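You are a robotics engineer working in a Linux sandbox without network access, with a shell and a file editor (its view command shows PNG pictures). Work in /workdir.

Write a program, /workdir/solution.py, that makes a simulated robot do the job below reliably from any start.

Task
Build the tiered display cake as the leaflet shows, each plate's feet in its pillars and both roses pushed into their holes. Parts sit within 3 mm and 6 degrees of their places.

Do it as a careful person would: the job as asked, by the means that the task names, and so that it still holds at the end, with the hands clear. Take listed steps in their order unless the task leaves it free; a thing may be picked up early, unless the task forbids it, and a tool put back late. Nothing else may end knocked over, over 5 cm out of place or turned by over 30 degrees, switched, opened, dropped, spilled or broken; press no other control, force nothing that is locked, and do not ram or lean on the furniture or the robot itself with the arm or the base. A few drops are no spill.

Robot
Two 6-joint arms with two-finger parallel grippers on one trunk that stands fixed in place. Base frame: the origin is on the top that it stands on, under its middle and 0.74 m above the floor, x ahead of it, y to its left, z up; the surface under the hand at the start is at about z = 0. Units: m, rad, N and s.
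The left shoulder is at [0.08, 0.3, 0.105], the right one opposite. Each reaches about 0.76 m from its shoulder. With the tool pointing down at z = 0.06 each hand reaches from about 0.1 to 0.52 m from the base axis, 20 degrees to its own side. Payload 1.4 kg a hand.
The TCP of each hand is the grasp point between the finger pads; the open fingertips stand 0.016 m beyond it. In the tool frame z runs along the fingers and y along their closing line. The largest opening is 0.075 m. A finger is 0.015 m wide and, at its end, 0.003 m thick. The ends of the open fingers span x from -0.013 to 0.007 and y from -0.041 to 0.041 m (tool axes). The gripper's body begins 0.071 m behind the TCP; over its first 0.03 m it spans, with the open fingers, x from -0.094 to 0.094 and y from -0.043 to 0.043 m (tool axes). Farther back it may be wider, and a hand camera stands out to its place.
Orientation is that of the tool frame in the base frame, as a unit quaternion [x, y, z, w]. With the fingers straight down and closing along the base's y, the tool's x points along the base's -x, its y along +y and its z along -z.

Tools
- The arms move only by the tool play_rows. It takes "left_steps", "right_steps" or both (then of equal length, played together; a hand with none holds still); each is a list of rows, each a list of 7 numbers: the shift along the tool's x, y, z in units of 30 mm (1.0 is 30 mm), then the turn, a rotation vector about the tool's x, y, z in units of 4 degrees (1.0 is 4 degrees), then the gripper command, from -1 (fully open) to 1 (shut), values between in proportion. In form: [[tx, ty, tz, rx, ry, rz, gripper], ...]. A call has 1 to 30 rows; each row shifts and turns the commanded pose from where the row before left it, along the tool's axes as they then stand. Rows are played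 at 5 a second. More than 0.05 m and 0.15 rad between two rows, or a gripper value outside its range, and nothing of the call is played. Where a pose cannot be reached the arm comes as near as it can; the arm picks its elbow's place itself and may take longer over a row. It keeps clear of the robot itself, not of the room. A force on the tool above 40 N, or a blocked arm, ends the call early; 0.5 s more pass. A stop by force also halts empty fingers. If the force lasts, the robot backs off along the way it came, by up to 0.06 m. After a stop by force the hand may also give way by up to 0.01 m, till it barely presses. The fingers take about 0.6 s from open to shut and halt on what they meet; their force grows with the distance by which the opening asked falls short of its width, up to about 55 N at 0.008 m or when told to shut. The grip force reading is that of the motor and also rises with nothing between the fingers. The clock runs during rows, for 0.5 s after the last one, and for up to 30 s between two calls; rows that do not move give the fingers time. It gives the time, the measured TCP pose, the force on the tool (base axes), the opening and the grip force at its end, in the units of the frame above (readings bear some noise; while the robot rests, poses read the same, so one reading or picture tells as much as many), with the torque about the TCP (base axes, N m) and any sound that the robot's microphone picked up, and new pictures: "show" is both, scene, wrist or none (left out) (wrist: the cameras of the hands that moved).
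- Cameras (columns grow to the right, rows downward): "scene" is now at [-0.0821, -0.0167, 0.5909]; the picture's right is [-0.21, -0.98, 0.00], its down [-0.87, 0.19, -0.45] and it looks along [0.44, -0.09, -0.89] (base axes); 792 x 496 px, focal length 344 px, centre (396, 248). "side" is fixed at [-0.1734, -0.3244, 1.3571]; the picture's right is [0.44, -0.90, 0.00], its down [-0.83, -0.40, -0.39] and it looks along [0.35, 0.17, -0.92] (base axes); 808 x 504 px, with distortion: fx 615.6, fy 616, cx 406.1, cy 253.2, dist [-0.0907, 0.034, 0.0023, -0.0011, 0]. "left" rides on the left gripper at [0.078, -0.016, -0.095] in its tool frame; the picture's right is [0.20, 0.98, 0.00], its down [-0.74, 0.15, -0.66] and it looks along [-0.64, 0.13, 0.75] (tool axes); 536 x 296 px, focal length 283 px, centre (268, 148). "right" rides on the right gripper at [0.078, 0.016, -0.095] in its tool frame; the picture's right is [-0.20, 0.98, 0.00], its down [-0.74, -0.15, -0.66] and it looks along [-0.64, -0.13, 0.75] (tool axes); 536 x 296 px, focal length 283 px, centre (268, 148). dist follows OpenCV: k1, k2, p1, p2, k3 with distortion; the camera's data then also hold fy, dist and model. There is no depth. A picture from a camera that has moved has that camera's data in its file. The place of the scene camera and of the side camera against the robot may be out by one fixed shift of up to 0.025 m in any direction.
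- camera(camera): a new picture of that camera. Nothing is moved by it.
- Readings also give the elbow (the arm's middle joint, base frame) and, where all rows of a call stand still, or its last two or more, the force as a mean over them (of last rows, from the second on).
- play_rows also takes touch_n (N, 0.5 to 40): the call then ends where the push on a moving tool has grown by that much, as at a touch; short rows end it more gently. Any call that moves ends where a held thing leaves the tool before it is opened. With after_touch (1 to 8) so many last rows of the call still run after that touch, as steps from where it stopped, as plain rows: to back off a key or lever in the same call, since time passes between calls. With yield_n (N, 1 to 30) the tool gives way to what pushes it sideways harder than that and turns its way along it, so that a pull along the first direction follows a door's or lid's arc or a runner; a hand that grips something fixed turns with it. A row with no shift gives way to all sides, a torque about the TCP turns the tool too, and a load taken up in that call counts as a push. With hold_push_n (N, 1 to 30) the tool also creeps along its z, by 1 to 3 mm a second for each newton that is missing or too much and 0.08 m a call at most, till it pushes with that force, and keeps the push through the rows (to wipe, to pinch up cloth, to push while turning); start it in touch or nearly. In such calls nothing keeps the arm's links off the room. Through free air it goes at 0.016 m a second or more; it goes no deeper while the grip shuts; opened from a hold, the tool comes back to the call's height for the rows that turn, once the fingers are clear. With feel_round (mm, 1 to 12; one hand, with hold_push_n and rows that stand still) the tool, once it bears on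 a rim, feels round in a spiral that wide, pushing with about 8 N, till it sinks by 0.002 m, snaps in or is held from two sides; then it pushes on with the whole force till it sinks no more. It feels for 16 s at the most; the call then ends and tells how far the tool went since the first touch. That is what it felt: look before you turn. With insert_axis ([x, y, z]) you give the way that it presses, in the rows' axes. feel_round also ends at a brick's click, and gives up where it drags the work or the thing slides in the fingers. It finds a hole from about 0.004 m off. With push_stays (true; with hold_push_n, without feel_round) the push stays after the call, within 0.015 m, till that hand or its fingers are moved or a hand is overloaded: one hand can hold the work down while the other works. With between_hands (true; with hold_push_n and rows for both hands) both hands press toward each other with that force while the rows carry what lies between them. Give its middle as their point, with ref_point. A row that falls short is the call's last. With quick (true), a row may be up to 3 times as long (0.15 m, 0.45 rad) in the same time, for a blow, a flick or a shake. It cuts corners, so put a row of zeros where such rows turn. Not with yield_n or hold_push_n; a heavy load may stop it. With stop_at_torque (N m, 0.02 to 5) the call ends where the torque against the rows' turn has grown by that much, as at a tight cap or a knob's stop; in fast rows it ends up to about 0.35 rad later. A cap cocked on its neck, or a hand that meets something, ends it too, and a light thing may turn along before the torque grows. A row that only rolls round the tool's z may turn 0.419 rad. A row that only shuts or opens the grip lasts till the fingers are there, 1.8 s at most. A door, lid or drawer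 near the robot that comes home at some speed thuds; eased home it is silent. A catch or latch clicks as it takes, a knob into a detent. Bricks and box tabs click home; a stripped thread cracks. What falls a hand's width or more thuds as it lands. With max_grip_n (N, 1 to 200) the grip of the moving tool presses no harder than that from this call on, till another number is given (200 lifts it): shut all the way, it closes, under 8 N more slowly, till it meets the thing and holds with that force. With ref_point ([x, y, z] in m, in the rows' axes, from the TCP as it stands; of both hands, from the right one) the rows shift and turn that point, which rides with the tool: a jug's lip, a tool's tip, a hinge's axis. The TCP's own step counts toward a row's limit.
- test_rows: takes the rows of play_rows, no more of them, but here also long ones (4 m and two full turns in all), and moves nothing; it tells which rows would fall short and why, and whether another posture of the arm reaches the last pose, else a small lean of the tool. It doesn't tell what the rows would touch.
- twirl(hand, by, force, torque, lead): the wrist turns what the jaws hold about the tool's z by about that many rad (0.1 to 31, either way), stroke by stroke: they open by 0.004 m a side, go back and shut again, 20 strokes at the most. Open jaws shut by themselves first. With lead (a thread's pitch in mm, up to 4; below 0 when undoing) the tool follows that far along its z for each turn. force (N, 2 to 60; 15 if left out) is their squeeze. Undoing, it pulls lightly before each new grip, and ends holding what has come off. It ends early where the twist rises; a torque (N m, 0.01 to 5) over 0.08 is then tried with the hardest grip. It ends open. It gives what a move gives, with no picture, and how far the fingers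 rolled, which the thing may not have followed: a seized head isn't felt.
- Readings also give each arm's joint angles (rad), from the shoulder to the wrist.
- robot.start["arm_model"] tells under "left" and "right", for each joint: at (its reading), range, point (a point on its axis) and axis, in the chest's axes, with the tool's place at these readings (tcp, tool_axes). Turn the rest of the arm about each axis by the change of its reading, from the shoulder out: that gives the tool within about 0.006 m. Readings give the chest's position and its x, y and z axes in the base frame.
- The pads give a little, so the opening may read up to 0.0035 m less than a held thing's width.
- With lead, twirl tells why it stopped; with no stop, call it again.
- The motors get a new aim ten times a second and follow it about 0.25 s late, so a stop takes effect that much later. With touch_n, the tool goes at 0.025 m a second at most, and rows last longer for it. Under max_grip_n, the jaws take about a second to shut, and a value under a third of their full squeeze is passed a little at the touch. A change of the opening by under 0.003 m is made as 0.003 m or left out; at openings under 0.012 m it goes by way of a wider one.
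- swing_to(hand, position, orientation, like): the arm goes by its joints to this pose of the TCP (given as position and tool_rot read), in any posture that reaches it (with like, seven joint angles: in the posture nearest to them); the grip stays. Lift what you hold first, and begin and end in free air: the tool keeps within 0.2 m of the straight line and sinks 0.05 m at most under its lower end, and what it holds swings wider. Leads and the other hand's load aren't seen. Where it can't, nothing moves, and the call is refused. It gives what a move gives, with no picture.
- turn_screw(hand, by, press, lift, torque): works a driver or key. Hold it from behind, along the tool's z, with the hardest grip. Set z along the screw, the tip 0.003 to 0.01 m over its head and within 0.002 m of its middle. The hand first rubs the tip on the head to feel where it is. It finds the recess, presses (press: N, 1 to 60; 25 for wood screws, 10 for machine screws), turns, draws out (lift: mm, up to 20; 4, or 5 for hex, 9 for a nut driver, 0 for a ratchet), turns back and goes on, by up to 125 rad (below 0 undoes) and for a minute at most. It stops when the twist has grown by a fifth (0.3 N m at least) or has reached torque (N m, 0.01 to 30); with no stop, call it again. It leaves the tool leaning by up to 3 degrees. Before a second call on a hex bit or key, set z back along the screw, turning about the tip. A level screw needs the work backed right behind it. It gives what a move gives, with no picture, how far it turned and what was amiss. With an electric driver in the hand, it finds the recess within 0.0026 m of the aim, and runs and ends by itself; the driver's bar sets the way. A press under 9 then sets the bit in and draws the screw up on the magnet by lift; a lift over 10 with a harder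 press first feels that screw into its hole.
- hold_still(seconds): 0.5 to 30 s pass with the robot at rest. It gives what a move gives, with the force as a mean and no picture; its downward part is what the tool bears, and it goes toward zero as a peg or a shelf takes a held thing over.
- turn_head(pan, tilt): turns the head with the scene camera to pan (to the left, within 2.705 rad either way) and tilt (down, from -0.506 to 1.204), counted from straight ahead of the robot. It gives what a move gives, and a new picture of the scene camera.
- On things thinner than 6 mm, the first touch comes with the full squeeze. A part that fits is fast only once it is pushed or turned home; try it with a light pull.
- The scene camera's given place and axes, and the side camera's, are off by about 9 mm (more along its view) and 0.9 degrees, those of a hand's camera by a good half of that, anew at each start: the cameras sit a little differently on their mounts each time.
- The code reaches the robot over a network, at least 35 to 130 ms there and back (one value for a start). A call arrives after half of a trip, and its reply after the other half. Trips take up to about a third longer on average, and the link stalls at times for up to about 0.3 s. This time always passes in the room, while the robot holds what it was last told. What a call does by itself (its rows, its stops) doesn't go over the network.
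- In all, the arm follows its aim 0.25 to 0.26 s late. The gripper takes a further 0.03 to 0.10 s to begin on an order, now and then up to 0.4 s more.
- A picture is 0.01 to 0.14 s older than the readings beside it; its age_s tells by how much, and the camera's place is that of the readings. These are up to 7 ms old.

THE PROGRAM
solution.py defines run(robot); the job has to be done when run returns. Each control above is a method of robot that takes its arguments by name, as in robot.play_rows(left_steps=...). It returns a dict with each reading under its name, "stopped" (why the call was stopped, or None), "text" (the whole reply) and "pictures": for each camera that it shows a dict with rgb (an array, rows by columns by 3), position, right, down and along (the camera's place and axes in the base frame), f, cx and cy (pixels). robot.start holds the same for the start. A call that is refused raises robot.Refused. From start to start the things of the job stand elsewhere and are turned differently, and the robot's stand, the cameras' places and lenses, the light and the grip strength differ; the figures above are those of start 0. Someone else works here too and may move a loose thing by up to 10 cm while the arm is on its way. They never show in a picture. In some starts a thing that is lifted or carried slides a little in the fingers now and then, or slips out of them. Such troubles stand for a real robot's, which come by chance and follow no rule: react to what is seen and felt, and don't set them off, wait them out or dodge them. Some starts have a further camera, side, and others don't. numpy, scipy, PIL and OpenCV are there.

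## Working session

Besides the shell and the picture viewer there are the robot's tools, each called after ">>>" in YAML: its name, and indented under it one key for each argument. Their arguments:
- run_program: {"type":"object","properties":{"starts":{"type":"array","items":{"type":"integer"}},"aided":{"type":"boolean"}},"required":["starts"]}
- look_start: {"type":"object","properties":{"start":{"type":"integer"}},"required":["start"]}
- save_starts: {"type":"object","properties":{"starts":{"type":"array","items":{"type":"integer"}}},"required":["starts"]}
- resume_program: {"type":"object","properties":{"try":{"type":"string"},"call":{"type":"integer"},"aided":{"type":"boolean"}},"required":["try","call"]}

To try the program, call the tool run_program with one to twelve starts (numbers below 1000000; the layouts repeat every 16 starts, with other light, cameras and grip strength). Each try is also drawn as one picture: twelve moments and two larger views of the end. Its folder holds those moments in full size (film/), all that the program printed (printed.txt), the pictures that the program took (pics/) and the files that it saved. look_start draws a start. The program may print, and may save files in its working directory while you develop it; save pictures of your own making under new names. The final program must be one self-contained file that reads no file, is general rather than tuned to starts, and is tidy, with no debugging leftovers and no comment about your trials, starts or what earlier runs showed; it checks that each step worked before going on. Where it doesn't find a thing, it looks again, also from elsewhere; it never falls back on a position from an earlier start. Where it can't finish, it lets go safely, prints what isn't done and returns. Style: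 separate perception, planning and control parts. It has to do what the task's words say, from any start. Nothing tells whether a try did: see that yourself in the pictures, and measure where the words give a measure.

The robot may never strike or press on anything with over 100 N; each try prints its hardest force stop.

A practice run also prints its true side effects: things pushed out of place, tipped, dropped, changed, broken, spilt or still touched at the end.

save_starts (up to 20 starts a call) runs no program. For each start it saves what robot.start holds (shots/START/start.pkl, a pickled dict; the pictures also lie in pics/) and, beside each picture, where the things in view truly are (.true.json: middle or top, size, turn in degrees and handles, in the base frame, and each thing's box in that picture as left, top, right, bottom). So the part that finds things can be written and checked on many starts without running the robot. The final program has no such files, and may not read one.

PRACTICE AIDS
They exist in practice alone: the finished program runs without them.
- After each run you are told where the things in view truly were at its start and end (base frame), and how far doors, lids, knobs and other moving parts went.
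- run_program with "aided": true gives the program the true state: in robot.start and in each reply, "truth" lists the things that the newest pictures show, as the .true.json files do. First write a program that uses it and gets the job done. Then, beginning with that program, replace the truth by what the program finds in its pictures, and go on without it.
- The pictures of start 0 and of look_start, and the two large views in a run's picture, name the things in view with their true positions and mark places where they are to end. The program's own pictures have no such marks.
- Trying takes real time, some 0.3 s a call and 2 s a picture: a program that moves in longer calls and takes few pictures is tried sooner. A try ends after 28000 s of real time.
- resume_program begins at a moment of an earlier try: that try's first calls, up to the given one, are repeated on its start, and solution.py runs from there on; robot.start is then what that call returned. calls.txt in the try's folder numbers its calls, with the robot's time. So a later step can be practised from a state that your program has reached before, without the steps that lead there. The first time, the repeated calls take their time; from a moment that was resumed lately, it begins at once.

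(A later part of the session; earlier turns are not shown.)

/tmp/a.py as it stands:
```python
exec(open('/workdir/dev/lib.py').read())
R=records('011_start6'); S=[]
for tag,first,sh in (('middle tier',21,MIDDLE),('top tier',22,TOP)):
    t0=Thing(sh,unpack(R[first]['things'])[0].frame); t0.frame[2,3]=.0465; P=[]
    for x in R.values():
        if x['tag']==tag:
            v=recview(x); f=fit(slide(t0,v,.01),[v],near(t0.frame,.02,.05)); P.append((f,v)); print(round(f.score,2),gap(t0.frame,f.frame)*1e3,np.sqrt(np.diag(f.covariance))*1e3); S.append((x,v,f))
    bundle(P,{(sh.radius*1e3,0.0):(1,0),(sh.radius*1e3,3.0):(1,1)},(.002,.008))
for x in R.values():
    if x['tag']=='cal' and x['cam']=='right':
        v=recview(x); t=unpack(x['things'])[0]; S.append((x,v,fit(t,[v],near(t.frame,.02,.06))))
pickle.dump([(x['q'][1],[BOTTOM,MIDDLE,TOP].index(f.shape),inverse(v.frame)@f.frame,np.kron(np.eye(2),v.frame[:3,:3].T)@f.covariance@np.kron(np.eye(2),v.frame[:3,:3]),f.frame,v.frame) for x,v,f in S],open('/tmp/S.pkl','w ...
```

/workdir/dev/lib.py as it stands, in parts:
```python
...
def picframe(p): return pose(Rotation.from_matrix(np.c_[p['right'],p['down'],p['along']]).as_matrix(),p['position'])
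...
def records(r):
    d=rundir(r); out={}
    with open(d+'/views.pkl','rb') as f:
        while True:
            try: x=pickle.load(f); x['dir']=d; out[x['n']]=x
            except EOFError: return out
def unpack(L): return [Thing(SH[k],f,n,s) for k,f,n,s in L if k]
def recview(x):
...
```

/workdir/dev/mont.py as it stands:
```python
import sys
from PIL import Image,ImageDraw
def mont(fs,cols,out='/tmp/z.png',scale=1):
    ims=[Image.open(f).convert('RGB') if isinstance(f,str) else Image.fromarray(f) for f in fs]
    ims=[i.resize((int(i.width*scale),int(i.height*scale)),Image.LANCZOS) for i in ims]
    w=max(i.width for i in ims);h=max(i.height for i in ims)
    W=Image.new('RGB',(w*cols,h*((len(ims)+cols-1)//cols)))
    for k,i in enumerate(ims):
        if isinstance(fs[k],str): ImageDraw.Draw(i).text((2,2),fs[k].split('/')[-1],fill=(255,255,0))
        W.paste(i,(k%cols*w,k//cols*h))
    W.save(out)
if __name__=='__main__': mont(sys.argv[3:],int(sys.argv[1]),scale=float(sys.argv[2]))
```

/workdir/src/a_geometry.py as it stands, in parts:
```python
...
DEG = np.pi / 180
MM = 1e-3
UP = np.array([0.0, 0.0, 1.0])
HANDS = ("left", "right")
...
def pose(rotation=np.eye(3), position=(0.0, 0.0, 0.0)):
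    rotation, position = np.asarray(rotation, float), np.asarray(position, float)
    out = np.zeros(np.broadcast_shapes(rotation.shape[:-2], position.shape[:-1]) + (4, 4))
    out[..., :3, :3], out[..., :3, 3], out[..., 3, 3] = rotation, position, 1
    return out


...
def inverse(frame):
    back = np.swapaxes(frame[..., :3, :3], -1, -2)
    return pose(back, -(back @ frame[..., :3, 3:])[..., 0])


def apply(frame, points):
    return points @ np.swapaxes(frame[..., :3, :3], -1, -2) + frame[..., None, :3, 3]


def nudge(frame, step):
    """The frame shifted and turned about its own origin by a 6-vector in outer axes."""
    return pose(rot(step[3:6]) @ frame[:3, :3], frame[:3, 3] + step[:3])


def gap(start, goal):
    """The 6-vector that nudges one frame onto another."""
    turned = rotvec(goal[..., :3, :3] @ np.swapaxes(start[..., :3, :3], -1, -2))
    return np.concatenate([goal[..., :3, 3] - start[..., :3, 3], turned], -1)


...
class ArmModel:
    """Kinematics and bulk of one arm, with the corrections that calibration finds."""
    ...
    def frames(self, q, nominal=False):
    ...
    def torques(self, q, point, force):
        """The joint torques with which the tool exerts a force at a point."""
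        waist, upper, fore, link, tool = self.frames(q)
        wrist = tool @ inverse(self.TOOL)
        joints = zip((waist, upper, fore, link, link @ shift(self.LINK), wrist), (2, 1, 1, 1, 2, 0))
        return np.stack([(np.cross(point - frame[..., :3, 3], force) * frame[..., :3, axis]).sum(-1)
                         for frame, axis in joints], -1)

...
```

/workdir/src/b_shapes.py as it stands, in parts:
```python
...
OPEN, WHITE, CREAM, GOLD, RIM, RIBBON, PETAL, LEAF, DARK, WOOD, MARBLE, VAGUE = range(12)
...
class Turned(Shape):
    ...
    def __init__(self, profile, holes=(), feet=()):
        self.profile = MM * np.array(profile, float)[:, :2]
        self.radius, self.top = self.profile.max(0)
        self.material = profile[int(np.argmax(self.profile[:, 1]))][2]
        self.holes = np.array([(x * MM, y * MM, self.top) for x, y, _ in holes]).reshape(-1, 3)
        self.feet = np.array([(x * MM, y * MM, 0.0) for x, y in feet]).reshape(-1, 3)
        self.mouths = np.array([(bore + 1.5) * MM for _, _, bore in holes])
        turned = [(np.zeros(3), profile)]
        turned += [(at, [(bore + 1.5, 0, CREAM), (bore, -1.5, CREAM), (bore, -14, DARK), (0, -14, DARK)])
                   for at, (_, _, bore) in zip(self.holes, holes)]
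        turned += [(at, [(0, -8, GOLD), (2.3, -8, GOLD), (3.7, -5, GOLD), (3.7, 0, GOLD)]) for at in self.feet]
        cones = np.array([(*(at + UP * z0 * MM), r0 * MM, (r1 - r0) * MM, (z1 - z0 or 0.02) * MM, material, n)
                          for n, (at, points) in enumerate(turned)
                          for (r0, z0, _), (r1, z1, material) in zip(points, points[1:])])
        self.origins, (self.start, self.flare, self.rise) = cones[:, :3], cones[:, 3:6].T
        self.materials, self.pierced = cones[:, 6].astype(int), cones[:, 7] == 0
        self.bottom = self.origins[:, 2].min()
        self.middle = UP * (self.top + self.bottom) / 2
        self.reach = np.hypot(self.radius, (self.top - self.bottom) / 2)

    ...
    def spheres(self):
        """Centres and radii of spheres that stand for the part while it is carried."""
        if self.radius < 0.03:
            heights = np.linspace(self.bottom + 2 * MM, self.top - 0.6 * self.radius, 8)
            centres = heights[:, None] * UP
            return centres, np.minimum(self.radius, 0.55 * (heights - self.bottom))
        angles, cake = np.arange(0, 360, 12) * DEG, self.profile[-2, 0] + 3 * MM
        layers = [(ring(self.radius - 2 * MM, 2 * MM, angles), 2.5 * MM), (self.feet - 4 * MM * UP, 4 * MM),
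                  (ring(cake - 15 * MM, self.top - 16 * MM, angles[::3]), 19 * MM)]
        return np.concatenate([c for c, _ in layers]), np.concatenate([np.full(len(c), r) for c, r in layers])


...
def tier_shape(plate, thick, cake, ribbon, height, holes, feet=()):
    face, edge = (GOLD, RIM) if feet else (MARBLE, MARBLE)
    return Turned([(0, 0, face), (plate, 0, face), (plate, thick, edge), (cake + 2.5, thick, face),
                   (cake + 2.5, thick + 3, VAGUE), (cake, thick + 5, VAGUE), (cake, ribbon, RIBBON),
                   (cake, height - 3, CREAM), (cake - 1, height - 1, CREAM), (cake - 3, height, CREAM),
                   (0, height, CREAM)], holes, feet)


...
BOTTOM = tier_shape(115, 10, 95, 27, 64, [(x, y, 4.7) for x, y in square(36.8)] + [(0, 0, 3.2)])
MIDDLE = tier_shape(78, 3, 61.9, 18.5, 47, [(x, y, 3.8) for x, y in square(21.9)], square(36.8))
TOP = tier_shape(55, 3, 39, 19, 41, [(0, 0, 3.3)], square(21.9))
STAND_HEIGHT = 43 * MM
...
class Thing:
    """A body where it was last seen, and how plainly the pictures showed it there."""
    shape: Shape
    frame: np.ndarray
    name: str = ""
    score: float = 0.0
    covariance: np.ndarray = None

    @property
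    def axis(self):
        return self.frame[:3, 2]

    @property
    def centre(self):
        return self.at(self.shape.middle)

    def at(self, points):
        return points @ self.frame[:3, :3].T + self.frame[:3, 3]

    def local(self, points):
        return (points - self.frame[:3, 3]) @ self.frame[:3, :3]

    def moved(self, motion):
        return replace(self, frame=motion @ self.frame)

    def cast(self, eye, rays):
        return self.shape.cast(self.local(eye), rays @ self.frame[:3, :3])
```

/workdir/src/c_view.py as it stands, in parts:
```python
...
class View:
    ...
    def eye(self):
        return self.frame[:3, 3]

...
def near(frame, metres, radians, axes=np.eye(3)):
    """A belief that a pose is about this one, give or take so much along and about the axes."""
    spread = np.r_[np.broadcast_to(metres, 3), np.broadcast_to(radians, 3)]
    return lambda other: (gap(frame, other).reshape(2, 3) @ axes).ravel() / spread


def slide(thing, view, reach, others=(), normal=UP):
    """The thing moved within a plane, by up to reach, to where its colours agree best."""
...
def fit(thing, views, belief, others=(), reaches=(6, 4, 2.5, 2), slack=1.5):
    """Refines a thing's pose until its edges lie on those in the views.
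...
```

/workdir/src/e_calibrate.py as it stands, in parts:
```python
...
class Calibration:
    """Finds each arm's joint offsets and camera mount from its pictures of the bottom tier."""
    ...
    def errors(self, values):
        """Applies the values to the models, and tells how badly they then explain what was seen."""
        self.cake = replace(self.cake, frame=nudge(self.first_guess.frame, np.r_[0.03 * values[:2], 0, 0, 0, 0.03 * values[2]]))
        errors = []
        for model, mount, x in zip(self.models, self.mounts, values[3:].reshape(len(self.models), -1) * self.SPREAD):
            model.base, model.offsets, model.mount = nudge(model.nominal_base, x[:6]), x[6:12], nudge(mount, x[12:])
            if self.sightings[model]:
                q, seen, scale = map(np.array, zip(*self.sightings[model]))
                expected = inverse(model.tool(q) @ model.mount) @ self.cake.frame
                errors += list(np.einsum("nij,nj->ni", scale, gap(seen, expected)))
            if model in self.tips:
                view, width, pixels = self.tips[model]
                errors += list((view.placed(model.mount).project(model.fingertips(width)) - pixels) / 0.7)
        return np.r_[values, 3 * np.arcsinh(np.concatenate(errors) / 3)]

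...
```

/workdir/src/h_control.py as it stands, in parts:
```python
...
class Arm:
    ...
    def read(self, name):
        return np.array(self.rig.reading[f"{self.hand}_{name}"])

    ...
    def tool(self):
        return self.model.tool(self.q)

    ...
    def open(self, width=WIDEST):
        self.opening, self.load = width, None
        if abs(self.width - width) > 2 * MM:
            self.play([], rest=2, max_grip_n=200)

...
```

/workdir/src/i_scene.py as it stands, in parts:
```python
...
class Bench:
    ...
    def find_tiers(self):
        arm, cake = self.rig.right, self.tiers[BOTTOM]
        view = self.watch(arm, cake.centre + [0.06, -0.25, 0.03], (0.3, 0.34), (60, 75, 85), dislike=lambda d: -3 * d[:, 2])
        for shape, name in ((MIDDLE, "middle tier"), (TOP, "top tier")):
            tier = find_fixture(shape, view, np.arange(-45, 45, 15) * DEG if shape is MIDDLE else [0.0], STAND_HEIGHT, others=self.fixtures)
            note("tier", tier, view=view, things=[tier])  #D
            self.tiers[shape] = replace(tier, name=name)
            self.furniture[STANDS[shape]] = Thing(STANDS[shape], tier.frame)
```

```bash
cd /workdir && python3 - <<'E'
p='src/b_shapes.py'; s=open(p).read()
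s=s.replace("tier_shape(78, 3, 61.9, 18.5, 47,","tier_shape(78, 4, 61.9, 19.7, 48,").replace("tier_shape(55, 3, 39, 19, 41,","tier_shape(55, 4, 39, 19.7, 42,").replace("43 * MM","42 * MM").replace("-43, 0)","-42, 0)")
s=s.replace("[(0, -8, GOLD), (2.3, -8, GOLD), (3.7, -5, GOLD), (3.7, 0, GOLD)]","[(0, -7, GOLD), (2.3, -7, GOLD), (3.7, -4, GOLD), (3.7, 0, GOLD)]").replace("self.feet - 4 * MM","self.feet - 3 * MM")
open(p,'w').write(s)
E
python3 /tmp/a.py >/dev/null; cat > /tmp/b.py <<'E'
exec(open('/workdir/dev/lib.py').read())
S=pickle.load(open('/tmp/S.pkl','rb'))
st=pickle.load(open('shots/6/start.pkl','rb'))
m=ArmModel('right'); mount=inverse(pose(Rotation.from_quat(st['right_tool_rot']).as_matrix(),st['right_position']))@picframe(st['pictures']['right'])
q,k,seen,cov,W,_=map(np.array,zip(*S)); scale=np.linalg.inv(np.linalg.cholesky(cov+np.diag(np.repeat([.4*MM,.1*DEG],3)**2)))
L0=[pose(np.eye(3),[W[k==i][0][0,3],W[k==i][0][1,3],.042*(i>0)]) for i in range(3)]
def grav(q):
    F=m.frames(q,True); t=0
    for f,p,ms,n in ((F[1],[0,0,.132],1.4,2),(F[2],[.12,0,.055],1.0,3),(F[3],[.05,0,.05],.45,4),(F[4],[-.04,0,-.11],1.1,6)):
        tt=m.torques(q,apply(f,np.array([p]))[:,0],-9.8*ms*UP); tt[:,n:]=0; t=t+tt
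    return t
G=grav(q); print(np.abs(G).max(0),G.std(0))
def errs(x,mode,full=False,use=np.ones(len(q),bool)):
    y=x[9:27]*Calibration.SPREAD; z=x[27:]
    m.base=nudge(m.nominal_base,y[:6]); off=y[6:12]+0*q
    if 'g' in mode: off=off+G*z[:6]*np.array([0,.002,.002,.01,.01,.01])
    if 's' in mode: off=off+(q-q.mean(0))*z[6:12]*.01
    if 'b' in mode: off=off+np.tanh(G/.1)*z[12:18]*.01
    if 'e' in mode: off=off+(np.sin(q)*z[18:24]+np.cos(q)*z[24:30])*.01
    m.offsets=np.zeros(6); m.UPPER=ArmModel.UPPER+('l' in mode)*z[30:33]*.001; m.FORE=ArmModel.FORE+('l' in mode)*z[33:36]*.001; m.LINK=ArmModel.LINK+('l' in mode)*z[36:39]*.001
    L=np.array([nudge(L0[i],np.r_[.03*x[3*i:3*i+2],0,0,0,.03*x[3*i+2]]) for i in range(3)])
    C=m.tool(q+off)@nudge(mount,y[12:]); sn=seen.copy()
    if 'f' in mode: sn[:,2,3]*=1+.005*z[39]
    g=gap(sn,inverse(C)@L[k]); e=np.einsum('nij,nj->ni',scale,g)
    return (g,e,L) if full else np.r_[x,e[use].ravel()]
for mode in ('','g','s','b','e','l','f','gb','gs','gsb','gsbelf'):
    r=least_squares(errs,np.zeros(67),args=(mode,)); g,e,L=errs(r.x,mode,True)
    r2=least_squares(errs,np.zeros(67),args=(mode,False,k==0)); g2,_,_=errs(r2.x,mode,True)
    print(mode,'cost %.0f'%(2*r.cost),'rms mm',np.sqrt((g[:,:3]**2).mean(0))*1e3,'deg',np.sqrt((g[k<2,3:]**2).mean(0))/DEG,L[1,:2,3]-L[0,:2,3],L[2,:2,3]-L[0,:2,3]); print('    ',r.x[9:27].round(1),r.x[27:][r.x[27:]!=0].round(1)[np.abs(r.x[27:][r.x[27:]!=0])>1e-3])
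E
python3 /tmp/b.py
```

```text
[ 0.    10.432  6.045  1.294  0.534  0.028] [0.    3.542 0.31  0.386 0.315 0.014]
 cost 323 rms mm [0.821 0.811 0.471] deg [0.247 0.266 0.163] [-0.02  -0.251] [ 0.146 -0.256]
     [-0.  -0.1 -0.4 -0.1 -0.5 -0.3 -0.3  0.1 -0.1 -0.1  1.3  1.2 -0.9  0.1  0.3 -0.3 -0.6  0.3] []
g cost 251 rms mm [0.724 0.701 0.588] deg [0.207 0.164 0.172] [-0.019 -0.25 ] [ 0.146 -0.254]
     [-0.  -0.1 -0.2 -0.2 -0.8 -0.3 -0.3 -0.2 -0.3 -0.2  1.3  1.2 -1.   0.1  0.4 -0.3 -0.4  0.3] [0.5 0.8 0.5 1.3 0.1]
s cost 234 rms mm [0.658 0.748 0.529] deg [0.202 0.152 0.158] [-0.019 -0.25 ] [ 0.146 -0.254]
     [-0.  -0.1 -0.4 -0.2 -0.7 -0.3 -0.3 -0.1  0.  -0.   1.3  1.2 -1.   0.1  0.3 -0.3 -0.6  0.3] [ 0.2  0.7 -0.3 -1.1 -0.4 -0.2]
b cost 192 rms mm [0.606 0.62  0.401] deg [0.177 0.184 0.147] [-0.019 -0.25 ] [ 0.147 -0.255]
     [-0.  -0.1 -0.4 -0.1 -0.6 -0.3 -0.3 -0.1 -0.  -0.1  1.3  1.2 -0.9  0.1  0.3 -0.2 -0.6  0.3] [ 0.5 -0.   0.4  0.3  0.3]
e cost 205 rms mm [0.568 0.741 0.471] deg [0.181 0.131 0.147] [-0.019 -0.25 ] [ 0.146 -0.254]
     [-0.  -0.1 -0.5 -0.2 -0.7 -0.3 -0.3 -0.8 -0.  -0.1  1.3  1.3 -1.   0.1  0.3 -0.2 -0.6  0.3] [ 0.3  0.7 -0.  -0.1 -0.5 -0.3  0.   1.5  0.3  1.3  0.2  0.1]
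l cost 306 rms mm [0.733 0.824 0.439] deg [0.247 0.264 0.162] [-0.019 -0.252] [ 0.146 -0.257]
     [-0.1 -0.1 -0.3 -0.1 -0.5 -0.3 -0.3  0.1  0.1 -0.2  1.3  1.2 -1.   0.1  0.5 -0.3 -0.6  0.3] [ 0.   0.1  0.2  1.   0.1  0.2 -1.6  0.1  0.1]
f cost 318 rms mm [0.817 0.793 0.489] deg [0.239 0.266 0.161] [-0.019 -0.251] [ 0.146 -0.256]
     [-0.  -0.1 -0.4 -0.1 -0.5 -0.3 -0.3  0.1 -0.1 -0.1  1.3  1.2 -1.1  0.1  0.5 -0.3 -0.6  0.3] [-1.]
gb cost 140 rms mm [0.452 0.581 0.389] deg [0.147 0.131 0.142] [-0.018 -0.25 ] [ 0.147 -0.254]
     [-0.  -0.1 -0.2 -0.2 -0.8 -0.3 -0.3 -0.5  0.2 -0.2  1.3  1.2 -1.   0.1  0.4 -0.2 -0.5  0.3] [0.4 0.  0.7 0.4 0.  0.6 0.1 0.3 0.4 0.1]
gs cost 210 rms mm [0.598 0.672 0.502] deg [0.187 0.134 0.156] [-0.019 -0.25 ] [ 0.146 -0.255]
     [-0.  -0.1 -0.3 -0.2 -0.7 -0.3 -0.3  0.4 -0.3 -0.1  1.3  1.2 -1.   0.1  0.4 -0.3 -0.5  0.3] [-1.2  0.8  0.3  2.3 -0.1  0.2  2.5 -0.3 -0.8  0.7 -0.2]
gsb cost 135 rms mm [0.437 0.581 0.382] deg [0.145 0.12  0.138] [-0.019 -0.25 ] [ 0.147 -0.255]
     [-0.  -0.1 -0.3 -0.2 -0.8 -0.3 -0.3 -0.4  0.2 -0.2  1.3  1.2 -1.   0.1  0.4 -0.2 -0.5  0.3] [ 0.1 -0.2  0.5  1.  -0.   0.1  0.4  0.1 -0.3  0.4 -0.1  0.5  0.1  0.3  0.3 -0.2]
gsbelf cost 121 rms mm [0.397 0.549 0.336] deg [0.121 0.116 0.123] [-0.018 -0.249] [ 0.147 -0.253]
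     [ 0.  -0.2 -0.3 -0.2 -0.8 -0.3 -0.3 -0.6  0.4 -0.2  1.3  1.3 -1.2  0.1  0.5 -0.2 -0.5  0.3] [-0.1 -0.   0.5  1.2 -0.   0.   0.5  0.3 -0.2  0.5  0.   0.4  0.2  0.3  0.3 -0.2 -0.   0.1  0.1  0.  -0.  -0.2 -0.   0.4  0.7  0.3  0.1  0.1 -0.2  0.1  0.   0.3  0.1 -0.1  0.1  0.1 -0.1 -1.7]
```

```bash
cd /workdir && cat > /tmp/b.py <<'E'
exec(open('/workdir/dev/lib.py').read())
import os
def data(run,hand):
    R=records(run); S=[]; prev=None; i=HANDS.index(hand)
    for x in R.values():
        if x['cam']!=hand: continue
        h=np.sign(x['q'][i]-prev) if prev is not None else np.zeros(6); prev=x['q'][i]
        if x['tag'] in('cal','middle tier','top tier'):
            v=recview(x); t=unpack(x['things'])[0]
            if t.shape is not BOTTOM: t.frame=pose(np.eye(3),np.r_[t.frame[:2,3],.0445]); t=slide(t,v,.01)
            f=fit(t,[v],near(t.frame,.02,.06)); K=np.kron(np.eye(2),v.frame[:3,:3].T)
            S.append((x['q'][i],[BOTTOM,MIDDLE,TOP].index(f.shape),inverse(v.frame)@f.frame,K@f.covariance@K.T,f.frame,h))
    return S
if not os.path.exists('/tmp/S2.pkl'): pickle.dump({(r,h):data(r,h) for r in('008_start10','011_start6') for h in HANDS},open('/tmp/S2.pkl','wb'))
for (run,hand),S in pickle.load(open('/tmp/S2.pkl','rb')).items():
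    st=pickle.load(open('shots/%s/start.pkl'%run[9:],'rb'))
    m=ArmModel(hand); mount=inverse(pose(Rotation.from_quat(st[hand+'_tool_rot']).as_matrix(),st[hand+'_position']))@picframe(st['pictures'][hand])
    q,k,seen,cov,W,H=map(np.array,zip(*S)); scale=np.linalg.inv(np.linalg.cholesky(cov+np.diag(np.repeat([.4*MM,.1*DEG],3)**2)))
    L0=[pose(np.eye(3),[*(W[k==i][0][:2,3] if (k==i).any() else (0,0)),.042*(i>0)]) for i in range(3)]
    F=m.frames(q,True); G=0
    for f,p,ms,n in ((F[1],[0,0,.132],1.4,2),(F[2],[.12,0,.055],1.0,3),(F[3],[.05,0,.05],.45,4),(F[4],[-.03,0,-.11],1.1,6)):
        tt=m.torques(q,apply(f,np.array([p]))[:,0],-9.8*ms*UP); tt[:,n:]=0; G=G+tt
    def errs(x,mode,full=False):
        y=x[9:27]*Calibration.SPREAD; z=x[27:]
        m.base=nudge(m.nominal_base,y[:6]); off=y[6:12]+0*q
        if 'g' in mode: off=off+G*np.repeat(z[:2],3)*np.array([0,.001,.001,.01,.01,.01])
        if 'b' in mode: off=off+np.tanh(G/[1,.3,.3,.05,.05,.05])*z[2]*.005
        if 'B' in mode: off=off+np.tanh(G/[1,.3,.3,.05,.05,.05])*z[2:8]*.005
        if 'h' in mode: off=off+H*z[8:14]*.005
        L=np.array([nudge(L0[i],np.r_[.03*x[3*i:3*i+2],0,0,0,.03*x[3*i+2]]) for i in range(3)])
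        C=m.tool(q+off)@nudge(mount,y[12:])
        g=gap(seen,inverse(C)@L[k]); e=np.einsum('nij,nj->ni',scale,g)
        return (g,e,L) if full else np.r_[x,e.ravel()]
    print(run,hand,len(q))
    for mode in ('','g','b','gb','gB','gbh'):
        r=least_squares(errs,np.zeros(41),args=(mode,)); g,e,L=errs(r.x,mode,True)
        print(' ',mode,'cost %.0f'%(2*r.cost),'mm',np.sqrt((g[:,:3]**2).mean(0))*1e3,'deg',np.sqrt((g[k<2,3:]**2).mean(0))/DEG,r.x[27:][np.abs(r.x[27:])>1e-3].round(2))
E
python3 /tmp/b.py
```

```text
008_start10 left 10
   cost 82 mm [0.622 0.594 0.608] deg [0.135 0.157 0.172] []
  g cost 78 mm [0.661 0.533 0.642] deg [0.138 0.116 0.152] [ 0.69 -0.01]
  b cost 79 mm [0.564 0.624 0.624] deg [0.137 0.135 0.165] [0.17]
  gb cost 74 mm [0.593 0.54  0.663] deg [0.138 0.104 0.145] [0.8  0.14 0.21]
  gB cost 72 mm [0.599 0.517 0.662] deg [0.14  0.109 0.138] [ 0.83  0.16  0.34 -0.06 -0.13  0.2  -0.12]
  gbh cost 55 mm [0.579 0.385 0.499] deg [0.129 0.097 0.159] [ 0.38 -0.11  0.28 -0.42 -0.03 -0.12 -0.2  -0.09 -0.11]
008_start10 right 10
   cost 111 mm [0.846 0.549 0.614] deg [0.155 0.308 0.112] []
  g cost 89 mm [0.727 0.565 0.663] deg [0.142 0.198 0.117] [1.68 0.45]
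  b cost 80 mm [0.447 0.616 0.65 ] deg [0.188 0.234 0.135] [0.52]
  gb cost 65 mm [0.353 0.537 0.636] deg [0.171 0.187 0.149] [1.39 0.47 0.47]
  gB cost 50 mm [0.222 0.5   0.589] deg [0.165 0.136 0.109] [ 1.2   0.4   0.89  0.18 -0.01  0.37 -0.5 ]
  gbh cost 41 mm [0.437 0.302 0.42 ] deg [0.149 0.147 0.112] [ 1.3   0.34  0.43 -0.38 -0.01  0.    0.11  0.06 -0.04]
011_start6 left 10
   cost 82 mm [0.507 0.901 0.354] deg [0.059 0.145 0.133] []
  g cost 81 mm [0.437 0.926 0.358] deg [0.051 0.14  0.127] [-0.01  0.39]
  b cost 80 mm [0.45  0.905 0.379] deg [0.068 0.143 0.118] [0.24]
  gb cost 78 mm [0.367 0.929 0.393] deg [0.058 0.138 0.115] [0.11 0.36 0.24]
  gB cost 78 mm [0.365 0.93  0.393] deg [0.057 0.137 0.115] [ 0.12  0.37  0.17  0.02 -0.04  0.25  0.2 ]
  gbh cost 47 mm [0.269 0.677 0.36 ] deg [0.039 0.133 0.099] [ 0.25  0.6   0.28 -0.39 -0.04  0.18  0.11 -0.19  0.18]
011_start6 right 25
   cost 323 mm [0.821 0.811 0.469] deg [0.247 0.264 0.166] []
  g cost 265 mm [0.706 0.76  0.571] deg [0.219 0.195 0.16 ] [0.92 0.46]
  b cost 214 mm [0.648 0.639 0.444] deg [0.197 0.179 0.158] [0.66]
  gb cost 165 mm [0.498 0.621 0.447] deg [0.166 0.131 0.152] [0.78 0.51 0.64]
  gB cost 144 mm [0.443 0.602 0.401] deg [0.15  0.125 0.141] [ 0.71  0.7   1.17  0.01  0.44  0.5  -0.03]
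  gbh cost 118 mm [0.425 0.483 0.374] deg [0.138 0.117 0.132] [ 0.71  0.29  0.65 -0.36 -0.1   0.   -0.04  0.09  0.27]
```

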